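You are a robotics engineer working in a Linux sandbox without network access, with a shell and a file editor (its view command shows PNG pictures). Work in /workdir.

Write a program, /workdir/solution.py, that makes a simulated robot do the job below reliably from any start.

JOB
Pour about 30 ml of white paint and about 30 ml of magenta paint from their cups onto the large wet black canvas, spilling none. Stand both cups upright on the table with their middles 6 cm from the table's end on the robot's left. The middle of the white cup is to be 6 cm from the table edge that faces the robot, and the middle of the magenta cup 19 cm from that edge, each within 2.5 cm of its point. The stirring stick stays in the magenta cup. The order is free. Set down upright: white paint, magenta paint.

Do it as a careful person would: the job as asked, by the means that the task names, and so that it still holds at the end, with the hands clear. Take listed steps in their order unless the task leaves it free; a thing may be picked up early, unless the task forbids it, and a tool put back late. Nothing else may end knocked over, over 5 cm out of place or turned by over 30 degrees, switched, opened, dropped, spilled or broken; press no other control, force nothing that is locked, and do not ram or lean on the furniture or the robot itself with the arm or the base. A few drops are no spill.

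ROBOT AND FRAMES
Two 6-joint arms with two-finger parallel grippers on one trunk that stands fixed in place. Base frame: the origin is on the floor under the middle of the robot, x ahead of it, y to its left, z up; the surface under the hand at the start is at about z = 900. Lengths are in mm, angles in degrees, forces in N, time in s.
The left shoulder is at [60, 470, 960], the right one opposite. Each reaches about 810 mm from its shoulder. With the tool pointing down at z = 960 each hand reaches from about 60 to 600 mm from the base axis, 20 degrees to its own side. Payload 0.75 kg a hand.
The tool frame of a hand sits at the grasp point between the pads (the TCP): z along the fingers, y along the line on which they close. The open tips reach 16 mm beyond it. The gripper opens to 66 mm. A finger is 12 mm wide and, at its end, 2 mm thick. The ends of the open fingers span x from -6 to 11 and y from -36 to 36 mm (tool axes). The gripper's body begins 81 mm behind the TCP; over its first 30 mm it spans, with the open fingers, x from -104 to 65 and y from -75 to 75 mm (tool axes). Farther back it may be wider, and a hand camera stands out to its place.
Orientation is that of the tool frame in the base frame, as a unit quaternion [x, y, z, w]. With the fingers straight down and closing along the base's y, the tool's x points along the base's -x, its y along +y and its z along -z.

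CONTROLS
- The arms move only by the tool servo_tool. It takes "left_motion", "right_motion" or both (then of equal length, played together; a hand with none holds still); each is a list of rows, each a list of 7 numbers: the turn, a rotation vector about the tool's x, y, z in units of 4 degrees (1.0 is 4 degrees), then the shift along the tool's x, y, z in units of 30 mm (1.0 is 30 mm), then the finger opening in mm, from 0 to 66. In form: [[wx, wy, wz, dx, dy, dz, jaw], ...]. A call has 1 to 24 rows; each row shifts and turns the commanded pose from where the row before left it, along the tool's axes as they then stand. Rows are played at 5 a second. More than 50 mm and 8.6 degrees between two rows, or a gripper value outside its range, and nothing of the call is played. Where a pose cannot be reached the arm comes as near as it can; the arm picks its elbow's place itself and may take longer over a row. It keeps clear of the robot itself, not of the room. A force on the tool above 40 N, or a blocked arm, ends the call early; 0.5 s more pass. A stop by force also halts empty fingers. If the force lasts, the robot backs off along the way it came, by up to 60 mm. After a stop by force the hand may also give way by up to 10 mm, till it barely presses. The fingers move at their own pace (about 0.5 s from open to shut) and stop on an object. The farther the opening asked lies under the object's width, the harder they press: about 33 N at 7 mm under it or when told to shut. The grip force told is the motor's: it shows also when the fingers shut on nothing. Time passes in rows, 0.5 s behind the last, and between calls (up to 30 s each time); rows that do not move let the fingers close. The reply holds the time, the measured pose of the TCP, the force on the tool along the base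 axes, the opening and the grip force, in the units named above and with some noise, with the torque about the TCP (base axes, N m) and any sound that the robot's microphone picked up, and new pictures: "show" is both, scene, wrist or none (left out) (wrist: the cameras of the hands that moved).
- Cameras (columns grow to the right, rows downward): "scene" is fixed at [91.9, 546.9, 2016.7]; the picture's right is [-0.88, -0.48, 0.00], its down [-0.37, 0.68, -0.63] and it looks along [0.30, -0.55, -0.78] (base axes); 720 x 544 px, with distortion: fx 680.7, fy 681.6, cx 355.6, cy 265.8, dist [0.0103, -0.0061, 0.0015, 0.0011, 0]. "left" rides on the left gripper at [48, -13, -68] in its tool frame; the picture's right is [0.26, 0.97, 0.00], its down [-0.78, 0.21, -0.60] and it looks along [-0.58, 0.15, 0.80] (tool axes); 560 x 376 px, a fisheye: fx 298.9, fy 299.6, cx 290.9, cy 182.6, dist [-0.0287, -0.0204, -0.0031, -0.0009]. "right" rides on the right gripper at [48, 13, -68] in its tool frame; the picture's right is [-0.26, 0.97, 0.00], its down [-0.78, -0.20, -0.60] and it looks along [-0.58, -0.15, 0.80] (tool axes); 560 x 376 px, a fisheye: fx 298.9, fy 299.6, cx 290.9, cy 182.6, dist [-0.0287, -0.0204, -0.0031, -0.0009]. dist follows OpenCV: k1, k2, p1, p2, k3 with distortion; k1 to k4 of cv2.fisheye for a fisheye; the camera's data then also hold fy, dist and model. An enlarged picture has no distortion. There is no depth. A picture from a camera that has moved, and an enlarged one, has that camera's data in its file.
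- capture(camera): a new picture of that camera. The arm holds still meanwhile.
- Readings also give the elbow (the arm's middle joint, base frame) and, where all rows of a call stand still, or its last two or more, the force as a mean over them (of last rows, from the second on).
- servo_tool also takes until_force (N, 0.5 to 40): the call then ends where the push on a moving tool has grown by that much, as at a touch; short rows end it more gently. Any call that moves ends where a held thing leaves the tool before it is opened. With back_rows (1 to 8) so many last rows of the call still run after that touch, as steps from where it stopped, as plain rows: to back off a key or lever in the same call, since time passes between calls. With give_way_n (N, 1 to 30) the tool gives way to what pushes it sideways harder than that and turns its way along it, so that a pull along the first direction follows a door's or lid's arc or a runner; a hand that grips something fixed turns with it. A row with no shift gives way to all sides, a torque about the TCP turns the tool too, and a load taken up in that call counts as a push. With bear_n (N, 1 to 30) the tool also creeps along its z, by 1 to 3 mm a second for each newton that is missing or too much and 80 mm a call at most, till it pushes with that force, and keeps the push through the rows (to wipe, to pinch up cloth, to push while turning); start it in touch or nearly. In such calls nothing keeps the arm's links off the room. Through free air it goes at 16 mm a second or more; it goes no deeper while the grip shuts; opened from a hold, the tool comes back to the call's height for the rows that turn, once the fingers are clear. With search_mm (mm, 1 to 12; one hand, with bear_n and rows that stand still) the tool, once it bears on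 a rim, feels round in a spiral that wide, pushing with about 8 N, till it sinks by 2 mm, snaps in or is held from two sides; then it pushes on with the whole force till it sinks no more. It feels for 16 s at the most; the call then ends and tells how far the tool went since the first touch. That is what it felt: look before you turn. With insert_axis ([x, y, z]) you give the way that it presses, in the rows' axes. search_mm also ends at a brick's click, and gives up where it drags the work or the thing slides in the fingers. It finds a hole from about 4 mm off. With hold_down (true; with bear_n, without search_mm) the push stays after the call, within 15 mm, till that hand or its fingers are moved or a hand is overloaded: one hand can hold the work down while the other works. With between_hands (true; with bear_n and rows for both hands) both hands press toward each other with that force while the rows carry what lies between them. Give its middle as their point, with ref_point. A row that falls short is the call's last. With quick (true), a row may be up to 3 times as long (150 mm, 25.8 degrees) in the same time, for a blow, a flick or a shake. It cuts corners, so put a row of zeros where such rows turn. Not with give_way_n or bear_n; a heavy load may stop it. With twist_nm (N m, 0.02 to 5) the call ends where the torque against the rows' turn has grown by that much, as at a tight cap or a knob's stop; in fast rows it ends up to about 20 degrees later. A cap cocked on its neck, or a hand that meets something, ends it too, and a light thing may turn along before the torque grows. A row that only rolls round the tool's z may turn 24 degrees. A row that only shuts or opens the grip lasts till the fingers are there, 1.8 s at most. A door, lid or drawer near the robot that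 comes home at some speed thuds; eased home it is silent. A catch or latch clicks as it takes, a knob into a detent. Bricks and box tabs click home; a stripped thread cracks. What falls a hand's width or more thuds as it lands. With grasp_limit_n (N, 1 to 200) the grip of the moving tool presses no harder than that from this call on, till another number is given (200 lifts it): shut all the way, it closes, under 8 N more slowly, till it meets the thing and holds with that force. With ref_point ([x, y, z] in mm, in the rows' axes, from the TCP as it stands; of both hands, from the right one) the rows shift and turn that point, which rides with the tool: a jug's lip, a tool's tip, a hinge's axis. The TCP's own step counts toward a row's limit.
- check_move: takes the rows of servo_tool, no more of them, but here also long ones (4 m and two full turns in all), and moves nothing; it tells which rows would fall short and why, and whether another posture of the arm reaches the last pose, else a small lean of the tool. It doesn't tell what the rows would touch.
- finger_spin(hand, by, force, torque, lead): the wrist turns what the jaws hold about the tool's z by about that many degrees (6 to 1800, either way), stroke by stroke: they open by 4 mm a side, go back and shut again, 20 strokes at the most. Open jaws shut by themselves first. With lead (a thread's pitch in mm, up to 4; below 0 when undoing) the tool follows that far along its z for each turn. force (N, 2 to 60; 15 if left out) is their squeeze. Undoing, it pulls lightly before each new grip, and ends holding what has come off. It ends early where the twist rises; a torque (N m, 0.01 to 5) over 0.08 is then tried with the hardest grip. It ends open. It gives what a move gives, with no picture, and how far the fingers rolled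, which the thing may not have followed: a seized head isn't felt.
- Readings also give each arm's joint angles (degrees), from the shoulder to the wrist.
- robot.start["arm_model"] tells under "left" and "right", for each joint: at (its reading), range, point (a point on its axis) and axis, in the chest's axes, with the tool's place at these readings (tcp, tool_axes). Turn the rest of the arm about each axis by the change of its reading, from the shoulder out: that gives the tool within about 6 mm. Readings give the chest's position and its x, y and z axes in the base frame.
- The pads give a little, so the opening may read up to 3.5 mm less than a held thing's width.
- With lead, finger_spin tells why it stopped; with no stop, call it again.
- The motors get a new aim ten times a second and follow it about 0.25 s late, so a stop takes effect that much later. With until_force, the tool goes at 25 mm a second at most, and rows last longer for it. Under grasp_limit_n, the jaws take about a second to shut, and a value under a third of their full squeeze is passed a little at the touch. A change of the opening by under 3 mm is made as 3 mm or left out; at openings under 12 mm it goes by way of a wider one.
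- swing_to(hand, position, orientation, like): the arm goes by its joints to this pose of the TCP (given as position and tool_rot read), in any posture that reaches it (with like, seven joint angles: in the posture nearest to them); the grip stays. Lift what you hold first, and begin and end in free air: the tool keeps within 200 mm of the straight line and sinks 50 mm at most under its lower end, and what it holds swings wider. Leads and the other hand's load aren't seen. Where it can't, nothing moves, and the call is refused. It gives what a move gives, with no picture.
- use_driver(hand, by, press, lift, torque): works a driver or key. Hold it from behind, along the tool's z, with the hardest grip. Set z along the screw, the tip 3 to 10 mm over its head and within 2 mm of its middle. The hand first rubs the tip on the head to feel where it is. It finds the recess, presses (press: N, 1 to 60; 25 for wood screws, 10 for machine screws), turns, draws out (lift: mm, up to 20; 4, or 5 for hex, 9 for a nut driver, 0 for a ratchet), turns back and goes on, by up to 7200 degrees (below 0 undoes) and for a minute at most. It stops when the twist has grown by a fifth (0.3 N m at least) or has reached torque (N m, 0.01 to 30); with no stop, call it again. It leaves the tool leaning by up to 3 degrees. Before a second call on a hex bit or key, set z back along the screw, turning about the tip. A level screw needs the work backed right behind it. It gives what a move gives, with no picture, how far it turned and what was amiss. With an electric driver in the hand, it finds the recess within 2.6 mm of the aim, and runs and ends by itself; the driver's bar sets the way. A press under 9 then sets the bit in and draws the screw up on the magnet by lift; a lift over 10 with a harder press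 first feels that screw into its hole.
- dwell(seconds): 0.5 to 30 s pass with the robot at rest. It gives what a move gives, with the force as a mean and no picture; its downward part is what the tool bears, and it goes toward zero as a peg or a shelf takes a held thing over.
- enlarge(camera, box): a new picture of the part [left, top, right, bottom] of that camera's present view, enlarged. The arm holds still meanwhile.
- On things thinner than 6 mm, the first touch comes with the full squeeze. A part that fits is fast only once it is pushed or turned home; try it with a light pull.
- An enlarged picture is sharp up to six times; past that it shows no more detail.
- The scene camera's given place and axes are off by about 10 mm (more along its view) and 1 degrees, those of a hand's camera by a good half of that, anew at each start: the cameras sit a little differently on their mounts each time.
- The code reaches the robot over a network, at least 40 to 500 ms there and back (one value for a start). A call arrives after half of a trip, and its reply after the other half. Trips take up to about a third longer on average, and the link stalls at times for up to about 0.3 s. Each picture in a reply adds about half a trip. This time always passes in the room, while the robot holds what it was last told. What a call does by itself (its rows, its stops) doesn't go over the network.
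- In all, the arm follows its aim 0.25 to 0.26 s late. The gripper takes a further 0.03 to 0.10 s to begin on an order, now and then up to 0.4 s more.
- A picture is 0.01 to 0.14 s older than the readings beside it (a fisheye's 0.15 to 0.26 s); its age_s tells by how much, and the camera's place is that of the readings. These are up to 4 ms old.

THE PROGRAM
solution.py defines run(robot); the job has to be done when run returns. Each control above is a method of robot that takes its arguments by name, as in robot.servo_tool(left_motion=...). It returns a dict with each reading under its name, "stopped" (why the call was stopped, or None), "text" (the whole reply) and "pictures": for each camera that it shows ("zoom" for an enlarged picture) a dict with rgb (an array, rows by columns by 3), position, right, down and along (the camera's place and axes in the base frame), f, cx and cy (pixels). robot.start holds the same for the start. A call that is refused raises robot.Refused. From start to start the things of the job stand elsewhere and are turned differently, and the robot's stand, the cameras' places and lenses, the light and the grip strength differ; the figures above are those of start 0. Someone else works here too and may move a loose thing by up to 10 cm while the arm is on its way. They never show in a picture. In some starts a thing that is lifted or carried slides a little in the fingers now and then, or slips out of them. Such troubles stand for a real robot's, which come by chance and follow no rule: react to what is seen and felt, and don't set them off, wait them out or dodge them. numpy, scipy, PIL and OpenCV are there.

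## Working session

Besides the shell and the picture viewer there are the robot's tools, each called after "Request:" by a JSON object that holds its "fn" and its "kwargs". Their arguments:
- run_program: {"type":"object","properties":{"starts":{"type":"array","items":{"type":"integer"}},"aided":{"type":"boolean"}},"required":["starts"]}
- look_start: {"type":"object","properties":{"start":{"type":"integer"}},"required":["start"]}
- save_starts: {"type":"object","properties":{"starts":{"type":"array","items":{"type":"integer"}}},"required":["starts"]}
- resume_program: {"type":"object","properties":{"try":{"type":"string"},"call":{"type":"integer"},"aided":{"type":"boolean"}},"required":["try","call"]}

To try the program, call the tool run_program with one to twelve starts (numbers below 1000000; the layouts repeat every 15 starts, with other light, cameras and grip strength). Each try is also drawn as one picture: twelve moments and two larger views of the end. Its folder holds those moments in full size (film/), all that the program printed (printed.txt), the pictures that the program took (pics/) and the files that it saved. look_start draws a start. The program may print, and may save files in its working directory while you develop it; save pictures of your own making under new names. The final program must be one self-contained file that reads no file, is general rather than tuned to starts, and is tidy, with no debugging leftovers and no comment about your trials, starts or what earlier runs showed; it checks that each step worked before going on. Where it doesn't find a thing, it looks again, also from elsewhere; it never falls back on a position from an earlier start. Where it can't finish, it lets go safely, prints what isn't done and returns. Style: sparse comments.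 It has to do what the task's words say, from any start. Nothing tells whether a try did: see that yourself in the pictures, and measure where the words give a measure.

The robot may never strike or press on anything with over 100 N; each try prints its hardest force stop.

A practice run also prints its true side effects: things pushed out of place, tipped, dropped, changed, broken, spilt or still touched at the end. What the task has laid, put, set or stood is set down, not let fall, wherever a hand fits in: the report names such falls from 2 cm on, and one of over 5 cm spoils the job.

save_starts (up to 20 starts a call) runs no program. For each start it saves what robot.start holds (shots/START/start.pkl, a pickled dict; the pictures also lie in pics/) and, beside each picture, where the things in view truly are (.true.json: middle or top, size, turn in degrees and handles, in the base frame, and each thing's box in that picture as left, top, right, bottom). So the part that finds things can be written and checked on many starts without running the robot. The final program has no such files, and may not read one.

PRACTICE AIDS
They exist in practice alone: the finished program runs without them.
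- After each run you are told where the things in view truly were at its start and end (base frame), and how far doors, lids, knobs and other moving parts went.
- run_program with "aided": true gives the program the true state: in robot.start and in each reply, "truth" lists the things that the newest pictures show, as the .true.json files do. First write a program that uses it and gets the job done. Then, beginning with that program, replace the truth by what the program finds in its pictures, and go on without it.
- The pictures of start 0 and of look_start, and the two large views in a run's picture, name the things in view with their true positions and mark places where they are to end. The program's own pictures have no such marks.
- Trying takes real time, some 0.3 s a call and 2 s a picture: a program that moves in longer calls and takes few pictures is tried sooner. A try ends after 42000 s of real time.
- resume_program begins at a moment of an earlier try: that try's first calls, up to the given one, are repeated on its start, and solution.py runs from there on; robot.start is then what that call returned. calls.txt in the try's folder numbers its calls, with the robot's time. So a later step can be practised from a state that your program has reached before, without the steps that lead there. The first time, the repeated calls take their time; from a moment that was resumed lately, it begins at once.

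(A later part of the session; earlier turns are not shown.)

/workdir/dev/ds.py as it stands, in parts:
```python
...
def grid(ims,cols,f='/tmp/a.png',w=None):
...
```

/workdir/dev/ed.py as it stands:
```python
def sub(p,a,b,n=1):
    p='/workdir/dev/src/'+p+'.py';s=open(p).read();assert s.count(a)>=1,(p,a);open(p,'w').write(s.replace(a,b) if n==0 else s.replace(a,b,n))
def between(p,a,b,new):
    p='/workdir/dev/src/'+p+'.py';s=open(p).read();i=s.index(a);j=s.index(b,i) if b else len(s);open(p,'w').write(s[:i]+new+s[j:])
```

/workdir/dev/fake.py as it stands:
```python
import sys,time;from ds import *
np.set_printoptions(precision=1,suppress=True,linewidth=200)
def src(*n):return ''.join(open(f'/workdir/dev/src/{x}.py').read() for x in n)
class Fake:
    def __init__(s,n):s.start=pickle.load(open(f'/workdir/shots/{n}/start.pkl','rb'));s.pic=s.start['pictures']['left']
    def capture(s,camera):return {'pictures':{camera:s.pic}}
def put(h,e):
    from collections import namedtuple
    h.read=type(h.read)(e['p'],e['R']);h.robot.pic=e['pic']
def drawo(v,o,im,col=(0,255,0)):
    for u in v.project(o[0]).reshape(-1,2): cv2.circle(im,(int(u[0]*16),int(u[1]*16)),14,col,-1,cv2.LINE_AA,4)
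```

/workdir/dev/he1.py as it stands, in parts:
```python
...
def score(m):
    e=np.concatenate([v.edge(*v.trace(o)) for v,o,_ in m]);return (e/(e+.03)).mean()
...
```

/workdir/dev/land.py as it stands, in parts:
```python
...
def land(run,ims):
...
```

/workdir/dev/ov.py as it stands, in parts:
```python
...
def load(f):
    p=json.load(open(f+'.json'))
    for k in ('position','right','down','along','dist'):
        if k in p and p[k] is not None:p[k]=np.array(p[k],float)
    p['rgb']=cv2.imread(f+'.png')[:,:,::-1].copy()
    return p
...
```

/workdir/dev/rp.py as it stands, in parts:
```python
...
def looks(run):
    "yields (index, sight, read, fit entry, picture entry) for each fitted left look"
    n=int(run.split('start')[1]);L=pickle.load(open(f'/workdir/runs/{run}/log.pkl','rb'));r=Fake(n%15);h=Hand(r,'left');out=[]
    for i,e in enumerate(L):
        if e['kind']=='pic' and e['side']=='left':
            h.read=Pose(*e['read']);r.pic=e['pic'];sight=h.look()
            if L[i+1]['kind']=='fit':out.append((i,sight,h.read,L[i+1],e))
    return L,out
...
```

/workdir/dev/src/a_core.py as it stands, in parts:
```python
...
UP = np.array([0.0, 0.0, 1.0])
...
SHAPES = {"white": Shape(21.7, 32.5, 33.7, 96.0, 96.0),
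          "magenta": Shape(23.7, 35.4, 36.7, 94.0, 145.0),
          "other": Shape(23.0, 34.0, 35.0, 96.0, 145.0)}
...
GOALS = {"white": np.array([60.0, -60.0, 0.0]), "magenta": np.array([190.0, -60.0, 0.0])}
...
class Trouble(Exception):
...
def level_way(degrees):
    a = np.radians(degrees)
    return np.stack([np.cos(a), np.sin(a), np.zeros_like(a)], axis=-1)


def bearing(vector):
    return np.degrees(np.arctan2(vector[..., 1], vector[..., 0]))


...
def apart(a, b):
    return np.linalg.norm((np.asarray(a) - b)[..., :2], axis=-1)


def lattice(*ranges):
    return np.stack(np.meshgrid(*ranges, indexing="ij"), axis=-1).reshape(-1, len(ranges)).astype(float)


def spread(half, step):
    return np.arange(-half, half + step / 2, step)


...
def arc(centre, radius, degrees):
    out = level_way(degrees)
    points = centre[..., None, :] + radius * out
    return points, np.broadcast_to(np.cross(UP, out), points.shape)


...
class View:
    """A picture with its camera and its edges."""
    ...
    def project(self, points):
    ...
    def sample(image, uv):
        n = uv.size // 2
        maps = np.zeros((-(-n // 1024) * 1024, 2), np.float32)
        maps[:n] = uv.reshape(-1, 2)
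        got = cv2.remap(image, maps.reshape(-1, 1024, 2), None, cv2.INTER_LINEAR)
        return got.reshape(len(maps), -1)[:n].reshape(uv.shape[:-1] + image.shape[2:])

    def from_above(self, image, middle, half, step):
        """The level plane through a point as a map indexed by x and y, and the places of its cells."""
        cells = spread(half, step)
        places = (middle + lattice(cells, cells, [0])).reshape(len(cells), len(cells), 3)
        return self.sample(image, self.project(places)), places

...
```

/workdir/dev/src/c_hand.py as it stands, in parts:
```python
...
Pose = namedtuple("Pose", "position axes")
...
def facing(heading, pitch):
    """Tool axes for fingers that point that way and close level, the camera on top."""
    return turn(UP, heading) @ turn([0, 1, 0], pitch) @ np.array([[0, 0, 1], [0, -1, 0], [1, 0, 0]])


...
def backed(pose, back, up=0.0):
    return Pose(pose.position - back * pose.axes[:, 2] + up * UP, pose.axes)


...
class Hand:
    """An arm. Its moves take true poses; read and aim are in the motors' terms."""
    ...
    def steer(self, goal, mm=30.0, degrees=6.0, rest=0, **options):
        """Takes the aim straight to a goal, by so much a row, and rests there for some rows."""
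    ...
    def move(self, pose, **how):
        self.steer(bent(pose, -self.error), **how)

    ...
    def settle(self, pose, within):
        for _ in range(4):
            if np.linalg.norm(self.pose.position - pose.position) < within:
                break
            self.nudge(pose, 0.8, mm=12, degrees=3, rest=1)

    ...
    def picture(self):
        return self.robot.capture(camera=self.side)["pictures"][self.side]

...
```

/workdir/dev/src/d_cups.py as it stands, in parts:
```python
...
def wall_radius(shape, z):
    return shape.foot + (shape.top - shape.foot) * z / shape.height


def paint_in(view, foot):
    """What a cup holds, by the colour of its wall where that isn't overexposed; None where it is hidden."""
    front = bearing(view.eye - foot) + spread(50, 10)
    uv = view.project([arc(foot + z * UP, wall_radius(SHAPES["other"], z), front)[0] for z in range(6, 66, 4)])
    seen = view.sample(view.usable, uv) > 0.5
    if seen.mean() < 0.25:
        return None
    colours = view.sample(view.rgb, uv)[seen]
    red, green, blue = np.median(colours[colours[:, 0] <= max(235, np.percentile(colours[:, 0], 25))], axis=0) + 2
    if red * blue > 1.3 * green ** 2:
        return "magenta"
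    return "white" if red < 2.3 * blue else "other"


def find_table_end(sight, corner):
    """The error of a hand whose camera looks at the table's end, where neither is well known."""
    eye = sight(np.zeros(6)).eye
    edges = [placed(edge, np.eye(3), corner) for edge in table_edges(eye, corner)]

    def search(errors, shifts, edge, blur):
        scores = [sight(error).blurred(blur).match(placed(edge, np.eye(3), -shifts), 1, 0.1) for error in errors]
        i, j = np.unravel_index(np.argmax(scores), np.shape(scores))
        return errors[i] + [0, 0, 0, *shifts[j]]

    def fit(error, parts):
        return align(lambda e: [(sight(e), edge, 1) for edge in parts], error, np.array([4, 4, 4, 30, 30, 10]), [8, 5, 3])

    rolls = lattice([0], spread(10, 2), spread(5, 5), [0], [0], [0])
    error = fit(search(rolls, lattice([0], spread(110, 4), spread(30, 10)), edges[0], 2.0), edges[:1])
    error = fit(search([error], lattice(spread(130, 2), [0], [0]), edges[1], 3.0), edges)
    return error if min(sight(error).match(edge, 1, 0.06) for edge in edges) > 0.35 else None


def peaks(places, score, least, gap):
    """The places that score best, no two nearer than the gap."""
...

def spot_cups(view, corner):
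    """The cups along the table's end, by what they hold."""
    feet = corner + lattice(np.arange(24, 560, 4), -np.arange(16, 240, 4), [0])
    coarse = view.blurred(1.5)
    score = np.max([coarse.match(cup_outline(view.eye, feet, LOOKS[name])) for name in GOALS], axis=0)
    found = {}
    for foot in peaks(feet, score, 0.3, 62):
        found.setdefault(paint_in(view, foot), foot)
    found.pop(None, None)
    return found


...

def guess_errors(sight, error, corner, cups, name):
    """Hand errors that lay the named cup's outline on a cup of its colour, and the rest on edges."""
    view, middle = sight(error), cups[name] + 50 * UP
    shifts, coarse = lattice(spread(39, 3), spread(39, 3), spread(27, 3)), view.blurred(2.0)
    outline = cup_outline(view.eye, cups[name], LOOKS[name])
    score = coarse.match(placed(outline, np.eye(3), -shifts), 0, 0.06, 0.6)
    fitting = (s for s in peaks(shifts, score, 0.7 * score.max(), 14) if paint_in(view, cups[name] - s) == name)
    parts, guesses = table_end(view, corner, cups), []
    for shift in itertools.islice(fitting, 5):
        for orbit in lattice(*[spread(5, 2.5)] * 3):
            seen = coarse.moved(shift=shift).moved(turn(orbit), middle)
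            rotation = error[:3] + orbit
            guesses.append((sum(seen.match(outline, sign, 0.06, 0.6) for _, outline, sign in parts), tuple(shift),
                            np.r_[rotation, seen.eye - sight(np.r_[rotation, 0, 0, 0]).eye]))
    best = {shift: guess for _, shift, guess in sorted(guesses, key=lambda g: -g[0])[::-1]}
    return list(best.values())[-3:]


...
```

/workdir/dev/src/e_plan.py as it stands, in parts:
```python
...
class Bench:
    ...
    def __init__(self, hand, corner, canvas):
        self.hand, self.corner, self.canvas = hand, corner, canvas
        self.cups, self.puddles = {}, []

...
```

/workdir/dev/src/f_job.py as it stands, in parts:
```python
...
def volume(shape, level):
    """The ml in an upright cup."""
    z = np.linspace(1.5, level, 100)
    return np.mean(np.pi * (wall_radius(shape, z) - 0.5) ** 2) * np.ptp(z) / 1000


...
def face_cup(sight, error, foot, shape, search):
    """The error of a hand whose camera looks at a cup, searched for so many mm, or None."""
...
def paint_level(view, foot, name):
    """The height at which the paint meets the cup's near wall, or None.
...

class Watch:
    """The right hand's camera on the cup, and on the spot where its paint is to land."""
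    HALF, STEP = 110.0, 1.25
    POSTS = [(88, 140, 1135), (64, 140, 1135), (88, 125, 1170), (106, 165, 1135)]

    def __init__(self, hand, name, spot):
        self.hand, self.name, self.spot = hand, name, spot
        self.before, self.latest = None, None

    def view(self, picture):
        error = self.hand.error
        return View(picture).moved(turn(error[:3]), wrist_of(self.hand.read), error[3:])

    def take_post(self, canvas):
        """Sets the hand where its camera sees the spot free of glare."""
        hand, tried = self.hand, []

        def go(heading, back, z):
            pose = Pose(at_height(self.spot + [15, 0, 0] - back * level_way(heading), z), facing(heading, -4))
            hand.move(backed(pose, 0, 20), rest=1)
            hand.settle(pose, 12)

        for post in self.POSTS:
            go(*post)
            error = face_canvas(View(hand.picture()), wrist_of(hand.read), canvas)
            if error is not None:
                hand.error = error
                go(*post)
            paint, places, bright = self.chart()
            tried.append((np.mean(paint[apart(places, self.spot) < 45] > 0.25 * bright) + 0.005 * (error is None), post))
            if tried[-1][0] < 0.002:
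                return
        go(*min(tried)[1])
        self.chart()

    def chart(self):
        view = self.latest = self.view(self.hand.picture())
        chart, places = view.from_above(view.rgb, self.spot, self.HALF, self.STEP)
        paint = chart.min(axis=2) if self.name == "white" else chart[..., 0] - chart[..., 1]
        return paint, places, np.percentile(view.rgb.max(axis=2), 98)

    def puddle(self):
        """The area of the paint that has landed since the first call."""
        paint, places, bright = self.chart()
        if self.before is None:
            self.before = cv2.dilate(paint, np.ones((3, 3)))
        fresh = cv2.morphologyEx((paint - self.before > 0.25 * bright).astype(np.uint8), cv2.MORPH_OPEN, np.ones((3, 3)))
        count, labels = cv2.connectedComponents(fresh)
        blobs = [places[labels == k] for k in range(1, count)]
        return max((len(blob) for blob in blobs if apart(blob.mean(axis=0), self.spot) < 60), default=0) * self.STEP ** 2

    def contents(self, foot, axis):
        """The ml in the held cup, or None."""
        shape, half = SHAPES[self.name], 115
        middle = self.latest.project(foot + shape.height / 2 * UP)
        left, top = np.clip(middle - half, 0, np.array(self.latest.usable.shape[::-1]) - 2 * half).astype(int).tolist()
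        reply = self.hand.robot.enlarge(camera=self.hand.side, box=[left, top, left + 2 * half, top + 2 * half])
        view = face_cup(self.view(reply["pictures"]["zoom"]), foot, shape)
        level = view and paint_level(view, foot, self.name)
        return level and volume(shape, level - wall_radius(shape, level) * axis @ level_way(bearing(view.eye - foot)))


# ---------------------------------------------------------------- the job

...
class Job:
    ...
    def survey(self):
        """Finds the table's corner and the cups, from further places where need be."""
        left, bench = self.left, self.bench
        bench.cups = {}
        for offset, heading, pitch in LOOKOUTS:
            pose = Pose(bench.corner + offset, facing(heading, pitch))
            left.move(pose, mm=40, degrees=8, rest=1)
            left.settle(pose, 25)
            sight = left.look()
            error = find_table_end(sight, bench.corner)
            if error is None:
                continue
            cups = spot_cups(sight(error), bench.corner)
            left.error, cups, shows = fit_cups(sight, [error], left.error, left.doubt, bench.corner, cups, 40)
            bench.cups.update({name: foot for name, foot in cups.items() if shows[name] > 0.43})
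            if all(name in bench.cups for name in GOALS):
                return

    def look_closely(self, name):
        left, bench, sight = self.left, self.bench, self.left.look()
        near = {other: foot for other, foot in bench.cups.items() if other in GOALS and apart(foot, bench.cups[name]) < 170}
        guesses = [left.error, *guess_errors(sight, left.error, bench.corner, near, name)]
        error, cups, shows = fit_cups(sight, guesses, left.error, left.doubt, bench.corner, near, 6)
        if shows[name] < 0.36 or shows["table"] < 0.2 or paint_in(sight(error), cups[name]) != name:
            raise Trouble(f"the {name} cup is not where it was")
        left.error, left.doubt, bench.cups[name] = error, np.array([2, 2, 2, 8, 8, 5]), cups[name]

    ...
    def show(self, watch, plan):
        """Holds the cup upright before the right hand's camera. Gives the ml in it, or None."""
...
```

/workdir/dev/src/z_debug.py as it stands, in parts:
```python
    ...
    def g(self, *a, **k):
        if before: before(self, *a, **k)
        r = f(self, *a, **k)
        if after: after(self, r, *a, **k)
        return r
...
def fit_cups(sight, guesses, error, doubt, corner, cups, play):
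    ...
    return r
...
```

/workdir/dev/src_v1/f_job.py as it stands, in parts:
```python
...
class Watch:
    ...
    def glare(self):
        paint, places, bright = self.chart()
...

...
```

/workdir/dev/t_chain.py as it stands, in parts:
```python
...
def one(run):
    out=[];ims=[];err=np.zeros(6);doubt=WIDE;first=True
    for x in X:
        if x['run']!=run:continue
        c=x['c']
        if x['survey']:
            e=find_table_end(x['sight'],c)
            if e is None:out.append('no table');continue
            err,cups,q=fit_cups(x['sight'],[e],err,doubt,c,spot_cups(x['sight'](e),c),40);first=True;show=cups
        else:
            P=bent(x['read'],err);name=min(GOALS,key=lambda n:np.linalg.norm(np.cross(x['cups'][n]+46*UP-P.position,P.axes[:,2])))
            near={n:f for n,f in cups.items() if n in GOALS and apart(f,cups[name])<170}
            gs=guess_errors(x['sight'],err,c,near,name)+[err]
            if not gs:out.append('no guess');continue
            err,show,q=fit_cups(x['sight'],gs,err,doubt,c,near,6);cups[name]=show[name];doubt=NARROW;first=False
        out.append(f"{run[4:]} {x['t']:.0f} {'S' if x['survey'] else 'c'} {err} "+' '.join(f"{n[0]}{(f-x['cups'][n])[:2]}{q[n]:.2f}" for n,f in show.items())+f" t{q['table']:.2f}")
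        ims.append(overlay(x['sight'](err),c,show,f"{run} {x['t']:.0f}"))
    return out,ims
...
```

```bash
cd /workdir/dev && cp -r src src_v2 && cat > /tmp/e2.py <<'EOF'
import sys; sys.path.insert(0,'/workdir/dev')
from ed import *
between('d_cups','def paint_in','def find_table_end','''def table_tint(view, corner):
    """The colour of the table's end face, which is lit like the cups' walls."""
    uv = view.project(corner + lattice(np.arange(20, 400, 8), [0], [-12, -18, -24]))
    return np.median(view.sample(view.rgb, uv)[view.sample(view.usable, uv) > 0.5], axis=0) + 2


def paint_in(view, foot, tint):
    """What a cup holds, by the colour of its wall; None where it is hidden."""
    front = bearing(view.eye - foot) + spread(50, 10)
    uv = view.project([arc(foot + z * UP, wall_radius(SHAPES["other"], z), front)[0] for z in range(6, 58, 4)])
    seen = view.sample(view.usable, uv) > 0.5
    if seen.mean() < 0.25:
        return None
    red, green, blue = ((view.sample(view.rgb, uv)[seen] + 2) / tint).T
    if np.percentile(red * blue / green ** 2, 60) > 1.4:
        return "magenta"
    return "white" if np.percentile(red / blue, 75) < 1.1 else "other"


''')
sub('d_cups','def spot_cups(view, corner):','def spot_cups(view, corner, tint):')
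sub('d_cups','found.setdefault(paint_in(view, foot), foot)','found.setdefault(paint_in(view, foot, tint), foot)')
sub('d_cups','def guess_errors(sight, error, corner, cups, name):','def guess_errors(sight, error, corner, cups, name, tint):')
sub('d_cups','''    fitting = (s for s in peaks(shifts, score, 0.7 * score.max(), 14) if paint_in(view, cups[name] - s) == name)
''','''    fitting = (shift for shift in peaks(shifts, score, 0.7 * score.max(), 14)
               if paint_in(view, cups[name] - shift, tint) == name)
''')
sub('e_plan','self.cups, self.puddles = {}, []','self.cups, self.puddles, self.tint = {}, [], None')
sub('f_job','''            cups = spot_cups(sight(error), bench.corner)
            left.error, cups, shows = fit_cups(sight, [error], left.error, left.doubt, bench.corner, cups, 40)
            bench.cups.update({name: foot for name, foot in cups.items() if shows[name] > 0.43})
''','''            bench.tint = table_tint(sight(error), bench.corner)
            cups = spot_cups(sight(error), bench.corner, bench.tint)
            left.error, cups, shows = fit_cups(sight, [error], left.error, left.doubt, bench.corner, cups, 40)
            bench.cups.update({name: foot for name, foot in cups.items()
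                               if shows[name] > 0.43 and paint_in(sight(left.error), foot, bench.tint) == name})
''')
sub('f_job','bench.corner, near, name)]','bench.corner, near, name, bench.tint)]')
sub('f_job','paint_in(sight(error), cups[name]) != name','paint_in(sight(error), cups[name], bench.tint) != name')
EOF
python /tmp/e2.py && cat > t_col3.py <<'EOF'
from rp import *
np.set_printoptions(precision=2)
for run in sorted(os.path.basename(p) for a in sys.argv[1:] for p in glob.glob(f'/workdir/runs/{a}*')):
    L,o=looks(run);R={n:[] for n in SHAPES};T=[]
    for i,sight,read,f,e in o:
        v=sight(f['error']);cups=dict(f['cups'])
        if read.position[2]>1060:tint=table_tint(v,f['corner'])
        for n,ft in cups.items():
            if f['shows'][n]<.42:continue
            fr=bearing(v.eye-ft)+spread(50,10);uv=v.project([arc(ft+z*UP,wall_radius(SHAPES['other'],z),fr)[0] for z in range(6,58,4)])
            c=(v.sample(v.rgb,uv)[v.sample(v.usable,uv)>.5]+2)/tint
            if len(c)>35:R[n].append([np.percentile(c[:,0]/c[:,2],75),np.percentile(c[:,0]*c[:,2]/c[:,1]**2,60)])
    print(run,tint,*[f"{n[0]} {np.min(R[n],axis=0)}{np.max(R[n],axis=0)}" for n in SHAPES if R[n]])
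EOF
python t_col3.py 012 013 014; sed -i "s/err,cups,q=fit_cups(x\['sight'\],\[e\],err,doubt,c,spot_cups(x\['sight'\](e),c),40)/tint=table_tint(x['sight'](e),c);err,cups,q=fit_cups(x['sight'],[e],err,doubt,c,spot_cups(x['sight'](e),c,tint),40)/; s/near,name)+\[err\]/near,name,tint)+[err]/" t_chain.py; time python t_chain.py | cut -c1-150
```

```text
012_start0 [178.54 137.29  86.21] w [0.89 1.05][0.92 1.06] m [0.98 2.24][1.01 2.8 ] o [1.47 0.98][1.47 0.99]
013_start1 [81.79 61.52 36.18] w [0.9  1.04][0.95 1.07] m [1.   2.44][1.01 3.18] o [1.55 0.94][1.68 0.98]
013_start2 [152.67 117.48  72.76] w [0.92 1.02][0.96 1.05] m [1.   2.33][1.05 2.84] o [1.54 0.98][1.54 0.99]
013_start3 [152.82 121.57  73.1 ] w [0.89 1.05][0.93 1.07] m [0.98 2.42][1.   2.82] o [1.39 0.99][1.51 1.03]
013_start4 [184.7  143.61  90.62] w [0.94 1.04][0.95 1.05] m [1.01 2.53][1.02 2.57] o [1.47 0.97][1.51 0.99]
013_start5 [203.93 162.14 105.7 ] w [0.91 1.02][0.96 1.05] m [1.   2.49][1.02 2.85] o [1.41 0.95][1.48 0.99]
013_start7 [218.63 168.48 105.21] w [0.85 0.98][0.92 1.04] m [0.96 2.24][1.02 2.72] o [1.29 0.95][1.35 0.99]
014_start26 [160.5  121.68  74.55] w [0.91 1.01][0.95 1.06] m [0.98 2.27][1.05 3.17] o [1.55 0.97][1.56 0.98]
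014_start34 [180.65 139.97  85.99] w [0.91 1.05][0.96 1.05] m [1.  2.2][1.05 2.9 ] o [1.53 0.99][1.54 1.  ]
start0 10 S [  0.1   2.4   0.1 -18.6 -11.7   2. ] m[ 2.4 -1.3]0.67 o[-3.6  2.3]0.66 w[ 2.3 -0.6]0.63 t0.85
start0 18 c [  0.4   1.7   0.  -24.8 -15.1   6.1] m[-0.9  0.7]0.58 w[ 0.9 -0.9]0.52 t0.84
start0 21 c [  0.3   1.7   0.1 -25.3 -15.7   5.1] m[-0.6 -0.7]0.39 w[ 0.5 -0.4]0.48 t0.85
start0 165 S [  0.2   2.1   0.4 -22.5 -12.4   5. ] m[ 3.2 -2.3]0.67 o[-1.2  2.2]0.64 w[ 1.4 -1.6]0.53 t0.86
start0 182 c [  0.2   1.8   0.1 -22.6 -13.7   2.3] m[3.4 0.7]0.60 t0.51
start0 185 c [ -0.2   2.   -0.1 -22.2 -13.2   1.5] m[2.6 0.8]0.54 t0.39
start0 325 S [ -0.2   2.2   0.2 -21.2 -10.    1.9] m[ 2.9 -1.5]0.63 o[0.7 0.4]0.65 w[ 1.5 -0.9]0.50 t0.86
start1 11 S [ 1.8 -0.  -2.4  1.6  4.2 -1.1] o[-5.1  1.3]0.65 m[ 0.7 -1.3]0.65 w[ 1.  -0.5]0.54 t0.86
start1 22 c [ 1.2 -1.5 -2.7 -2.   5.9  4.9] m[0.6 0.3]0.64 w[ 1.2 -0.5]0.61 t0.78
start1 26 c [ 0.9 -1.6 -2.7 -1.1  6.   5.3] m[0.5 0.6]0.50 w[ 1.7 -0.1]0.60 t0.45
start1 222 S [ 2.4 -0.1 -2.3 -0.6  2.2  3.6] o[-5.6  3.3]0.65 m[ 1.3 -1.8]0.64 w[ 1.4 -0.2]0.60 t0.86
start1 244 c [ 1.2 -1.5 -2.6 -1.3  6.2  3.2] m[2.1 0.4]0.63 t0.57
start1 248 c [ 1.9 -1.9 -2.6 -1.7  4.2  7.1] m[2.1 1.2]0.57 t0.49
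start2 10 S [-2.5 -2.4 -0.2 -9.8  7.   0.9] m[ 5.8 -2.8]0.65 o[ 5.  -0.4]0.64 w[3.3 0.1]0.57 t0.86
start2 20 c [-1.  -1.6  1.2 -6.5 -1.7  5.9] m[1.4 0.4]0.65 w[ 2.1 -1.2]0.56 t0.87
start2 24 c [-0.7 -1.4  1.7 -7.4 -2.   5.4] m[1.6 0.1]0.44 w[ 1.6 -0.5]0.60 t0.87
start2 208 S [-1.8 -2.4 -0.3 -8.2  1.4  5.7] m[ 3.8 -2. ]0.67 o[-0.8  2.3]0.67 w[ 1.9 -1.5]0.53 t0.87
start2 229 c [-1.7 -1.9  1.2 -7.8  0.9  3.6] m[3.9 0.3]0.63 t0.68
start2 232 c [-1.8 -1.4  1.3 -6.3  1.3  3.1] m[3.1 0.8]0.63 t0.50
start3 10 S [-1.1 -1.7  0.9  3.6 10.4  0.9] m[ 1.2 -1.1]0.71 o[ 0.8 -1.2]0.66 w[ 1.2 -0.7]0.55 t0.86
start3 20 c [0.  0.4 1.8 6.3 8.6 6.4] m[1.2 0. ]0.49 w[ 0.9 -1.1]0.63 t0.87
start3 23 c [0.6 0.5 2.3 8.2 8.  6.9] m[-1.4  1.8]0.39 w[ 2.5 -0.6]0.58 t0.87
start3 180 S [-0.7 -1.5  0.8  7.2  7.8  5.7] m[ 1.2 -0.5]0.72 o[-1.5  0.3]0.64 w[ 0.7 -1.9]0.55 t0.87
start3 201 c [-0.8 -1.   1.9  6.1 11.6  4.3] m[2.4 0. ]0.65 t0.69
start3 204 c [-0.6 -0.7  2.   6.8 11.5  4.7] m[2.1 1. ]0.62 t0.54
start4 10 S [ 2.8  3.1 -0.  12.6  0.  -2.1] m[11.4 -5.6]0.65 o[18.6  1.1]0.60 w[ 2.4 -0.9]0.53 t0.86
start4 19 c [  3.3   0.5  -3.9  25.6 -16.2  -0.2] m[11.5 -0.1]0.58 w[ 8.3 -0.9]0.53 t0.83
start4 28 S [  4.1   4.6  -1.4  25.8 -15.2  -0.3] m[ 1.2 -1.8]0.70 o[-2.  3.]0.64 w[ 0.3 -0.7]0.62 t0.85
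start4 36 c [  3.3   2.3  -5.   25.4 -15.1   3.5] m[-1.5  1.1]0.60 w[ 0.1 -0.3]0.60 t0.86
start5 10 S [  2.    3.   -2.  -18.3  11.4   1.4] m[ 8.8 -4.2]0.69 o[6.2 3.5]0.65 w[ 4.9 -0.7]0.52 t0.85
start5 19 c [  1.6   0.5  -4.5 -20.1   4.6   5.3] m[ 6.8 -1.6]0.50 w[ 7.1 -4. ]0.44 t0.86
start5 22 c [  2.4  -0.2  -4.5 -16.2  -1.1   4.6] m[ 7.5 -0.5]0.30 w[ 6.2 -0. ]0.57 t0.85
start5 188 S [  2.7   2.9  -2.2 -17.8   5.1   5.8] m[ 6.3 -3.6]0.66 w[ 0.5 -2.2]0.54 o[3.5 3.7]0.49 t0.85
start5 209 c [  3.4   1.5  -3.7 -14.6  -2.2   5. ] m[ 4.6 -1.4]0.54 t0.59
start5 212 c [  3.6   1.1  -4.  -15.8  -3.7   7. ] m[ 5.2 -0.1]0.51 t0.42
start7 10 S [-0.9  0.9  1.5 -6.5 10.4  1.8] m[ 1.3 -0.9]0.66 o[-4.4  1. ]0.63 w[ 3.2 -0.9]0.60 t0.83
start7 19 c [  0.2   1.5   2.2 -11.2   7.1   6.3] m[ 2.3 -0.4]0.54 w[ 3.2 -0.5]0.60 t0.85
start7 23 c [  0.7   1.7   2.5 -12.7   6.7   6.8] m[-0.3  1.9]0.42 w[ 2.9 -0.6]0.54 t0.83
start7 153 S [ -0.2   0.6   1.8 -12.1   4.7   6.3] m[ 0.2 -0.5]0.67 o[-5.3  1.1]0.62 w[ 2.  -1.5]0.62 t0.83
start7 164 c [  0.7   1.3   2.4 -13.7   7.2  10.2] m[1.2 2.2]0.61 t0.63
start7 167 c [  1.    2.1   2.2 -13.1   7.8  11. ] m[0.8 0.4]0.57 t0.52
start7 279 S [  0.1   0.6   1.9 -11.7   3.4   8.9] m[1.1 0.1]0.65 o[-5.1  0.5]0.61 w[ 1.8 -1.8]0.63 t0.83
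real	1m20.387s
user	1m44.356s
sys	0m4.389s
```

```bash
cd /workdir/dev && cat > /tmp/e3.py <<'EOF'
import sys; sys.path.insert(0,'/workdir/dev')
from ed import *
sub('d_cups','60) > 1.4:','60) > 1.55:')
between('f_job','class Watch','# ---------------------------------------------------------------- the job','''class Watch:
    """The right hand's camera on the held cup, and on the spot where its paint is to land."""
    HEADINGS, HALF, STEP = (88, 66, 106, 77), 130.0, 1.25

    def __init__(self, hand, name, spot):
        self.hand, self.name, self.spot = hand, name, spot
        self.sight, self.before = None, None

    def go(self, heading, cup):
        hand = self.hand
        pose = Pose(cup - 220 * level_way(heading) + 15 * level_way(heading - 90) + 35 * UP, facing(heading, -4))
        hand.move(backed(pose, 0, 20), rest=1)
        hand.settle(pose, 12)
        hand.steer(hand.aim, rest=1)
        self.sight = hand.sight(hand.picture())

    def take_post(self, cup, foot, axis):
        """Sets the hand where it sees the cup's level, and the spot free of glare. Gives the ml, or None."""
        hand, tried = self.hand, []

        def look_from(heading):
            for _ in range(2):
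                self.go(heading, cup)
                expected, (_, error) = hand.pose.position, self.find_cup(foot, hand.error, 140, 60)
                if error is None:
                    return 1.0, None, heading
                hand.error = error
                if np.linalg.norm(hand.pose.position - expected) < 18:
                    break
            ml = self.contents(foot, axis)
            self.before, places, seen = self.chart()
            return np.mean(((self.before > 0.25) | ~seen)[apart(places, self.spot) < 50]) + 0.1 * (ml is None), ml, heading

        for heading in self.HEADINGS:
            tried.append(look_from(heading))
            if tried[-1][0] < 0.01:
                return tried[-1][1]
        flaw, _, heading = min(tried, key=lambda t: t[0])
        if flaw < 0.7:
            flaw, ml, _ = look_from(heading)
            if flaw < 0.7:
                return ml
        raise Trouble(f"the right hand's camera can't see where the {self.name} paint would land")

    def find_cup(self, foot, error, half, search):
        """Enlarges the held cup. Gives that sight, and the hand's error by it or None."""
        view = self.sight(error)
        corner = np.clip(view.project(foot + 48 * UP) - half, 0, np.array(view.usable.shape[::-1]) - 2 * half).astype(int)
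        reply = self.hand.robot.enlarge(camera=self.hand.side, box=[*corner.tolist(), *(corner + 2 * half).tolist()])
        sight = self.hand.sight(reply["pictures"]["zoom"])
        return sight, face_cup(sight, error, foot, SHAPES[self.name], search)

    def contents(self, foot, axis):
        """The ml in the held cup, or None."""
        shape = SHAPES[self.name]
        for half, search in ((80, 15), (120, 40)):
            sight, error = self.find_cup(foot, self.hand.error, half, search)
            level = None if error is None else paint_level(sight(error), foot, self.name)
            if level:
                return volume(shape, level - wall_radius(shape, level) * axis @ level_way(bearing(sight(error).eye - foot)))
        return None

    def chart(self):
        """The canvas round the spot from above: how much each place looks like paint, the places, and which show."""
        view = self.sight(self.hand.error)
        colours, places = view.from_above(view.rgb / np.percentile(view.rgb.max(axis=2), 98), self.spot, self.HALF, self.STEP)
        paint = colours.min(axis=2) if self.name == "white" else colours[..., 0] - colours[..., 1]
        return paint, places, view.from_above(view.usable, self.spot, self.HALF, self.STEP)[0] > 0.5

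    def puddle(self):
        """The area of the paint that has landed since the hand took its post."""
        self.sight = self.hand.sight(self.hand.picture())
        paint, places, _ = self.chart()
        fresh = (paint - cv2.dilate(self.before, np.ones((5, 5))) > 0.25).astype(np.uint8)
        count, labels = cv2.connectedComponents(cv2.morphologyEx(fresh, cv2.MORPH_OPEN, np.ones((3, 3))))
        blobs = [places[labels == k] for k in range(1, count)]
        return max((len(blob) for blob in blobs if apart(blob.mean(axis=0), self.spot) < 65), default=0) * self.STEP ** 2


''')
EOF
python /tmp/e3.py; cat t_plan.py; python - <<'EOF'
import pickle,numpy as np
np.set_printoptions(precision=1,suppress=True)
for r in ('014_start26','014_start34'):
    L=pickle.load(open(f'/workdir/runs/{r}/log.pkl','rb'))
    for e in L:
        if e['kind']=='spot':print(r,e['name'],e['spot'],e['pose'][0],e['shown'][0],e['toward'])
    print([ (round(e['tilt'],1),int(e['area'])) for e in L if e['kind']=='puddle' and e['area']>0])
EOF
```

```text
from fake import *
exec(src('a_core','b_scene','c_hand','d_cups','e_plan','f_job'))
for s in range(15):
    r=Fake(s);h=Hand(r,'left');hr=Hand(r,'right');T=truth(s);tb=T['island top']['centre'];c0=np.array([tb[0]-591,tb[1]+729,900]);tc=T['large wet canvas']
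    h.joints=h.joints_for(Pose(c0+[100,220,260],facing(-80,17)),h.joints);hr.joints=hr.joints_for(Pose(np.array([400,-420,1180.]),facing(80,70)),hr.joints)
    lk=''.join('y' if h.reaches([Pose(c0+o,facing(a,b))]) else 'N' for o,a,b in LOOKOUTS)
    b=Bench(h,c0,Canvas(*tc['centre'][:2],tc['yaw']));b.cups={n:at_height(T[n+' paint cup']['centre'],900) for n in GOALS};b.cups['other']=c0+[443,-72,0]
    out=[];t=time.time()
    for n in GOALS:
        w=b.way_in(n,b.cups[n]);spot,shown,P,to=b.plan_pouring(n,w[1]);b.puddles.append(spot);foot,hd=b.place_for(n,w[1])
        posts=''.join('y' if hr.reaches([Pose(at_height(spot+[15,0,0]-bk*level_way(a),z),facing(a,-4))]) else 'N' for a,bk,z in Watch.POSTS)
        A=overhead(holding(b.cups[n],*w));B=overhead(shown);B=Pose(B.position+max(h.overreach(B),0)*level_way(bearing(h.shoulder-wrist_of(B))),B.axes);C=overhead(holding(foot,hd,w[1]))
        def line(a,c):return [Pose(a.position+(c.position-a.position)*k-40*UP,turn(turn_vector(c.axes@a.axes.T),k)@a.axes) for k in np.linspace(0,1,12)]
        rm=b.room(line(A,B)+line(B,backed(shown,0,10))+line(B,C),n)
        out.append(f"{n[0]} {w[0]:.0f} {spot[:2].round()} m{b.canvas.margin(spot):.0f} r{apart(spot,h.shoulder):.0f} h{bearing(P.axes[:,2]):.0f} z{P.position[2]:.0f} ov{h.overreach(overhead(shown)):.0f},{h.overreach(backed(shown,0,45)):.0f} room{rm:.0f} {posts} put{apart(foot,b.goal(n)):.0f} |");b.cups[n]=foot
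    print(s,lk,*out,f'sep {apart(*b.puddles):.0f} {time.time()-t:.1f}s')
014_start26 white [ 530.  -100.   929.5] [ 577.6  -65.6 1050. ] [ 558.5  -42.5 1100. ] -140.49232455712743
014_start26 magenta [550.  -80.  930.4] [ 596.   -44.1 1050. ] [ 576.   -21.7 1100. ] -138.30186567443502
[(np.float64(60.8), 35), (np.float64(61.9), 671), (np.float64(68.4), 8956), (np.float64(0.3), 8995), (np.float64(54.1), 406), (np.float64(60.4), 7507), (np.float64(0.8), 8515)]
014_start34 white [ 369.9 -169.9  948. ] [ 424.3 -147.7 1050. ] [ 411.2 -120.7 1100. ] -154.15561244543966
014_start34 magenta [449.9 -79.9 948.7] [ 499.6  -49.3 1075. ] [ 482.2  -24.8 1100. ] -144.65989307844234
[(np.float64(62.0), 89), (np.float64(68.8), 6567), (np.float64(0.7), 6710), (np.float64(72.6), 16035), (np.float64(80.1), 19790), (np.float64(0.3), 19623)]
```

```bash
cd /workdir/dev && cat > t_pud.py <<'EOF'
from rp import *
ims=[]
for run in ('014_start26','014_start34'):
    L=pickle.load(open(f'/workdir/runs/{run}/log.pkl','rb'));h=Hand(Fake(int(run.split('start')[1])%15),'right');P=[]
    for i,e in enumerate(L):
        if e['kind']=='pic' and e['side']=='right':pic=e
        if e['kind']=='puddle':P.append((pic,e))
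    for n in GOALS:
        Q=[p for p in P if p[1]['name']==n];k=next(i for i,p in enumerate(Q) if p[1]['area']>40)
        for pic,e in (Q[0],Q[k],Q[-2]):
            v=View(pic['pic']);c=v.rgb/np.percentile(v.rgb.max(axis=2),98);p=c.min(axis=2) if n=='white' else (c[...,0]+c[...,2])/2-c[...,1]
            im=np.clip(v.rgb,0,255).astype(np.uint8);g=np.clip(p*400,0,255).astype(np.uint8);g=np.dstack([g,g,g]);g[p>(.25 if n=='white' else .15),1]=255;ims.append(np.vstack([im,g]))
grid(ims,6,w=320)
EOF
python t_pud.py
```

```text
(no output)
```

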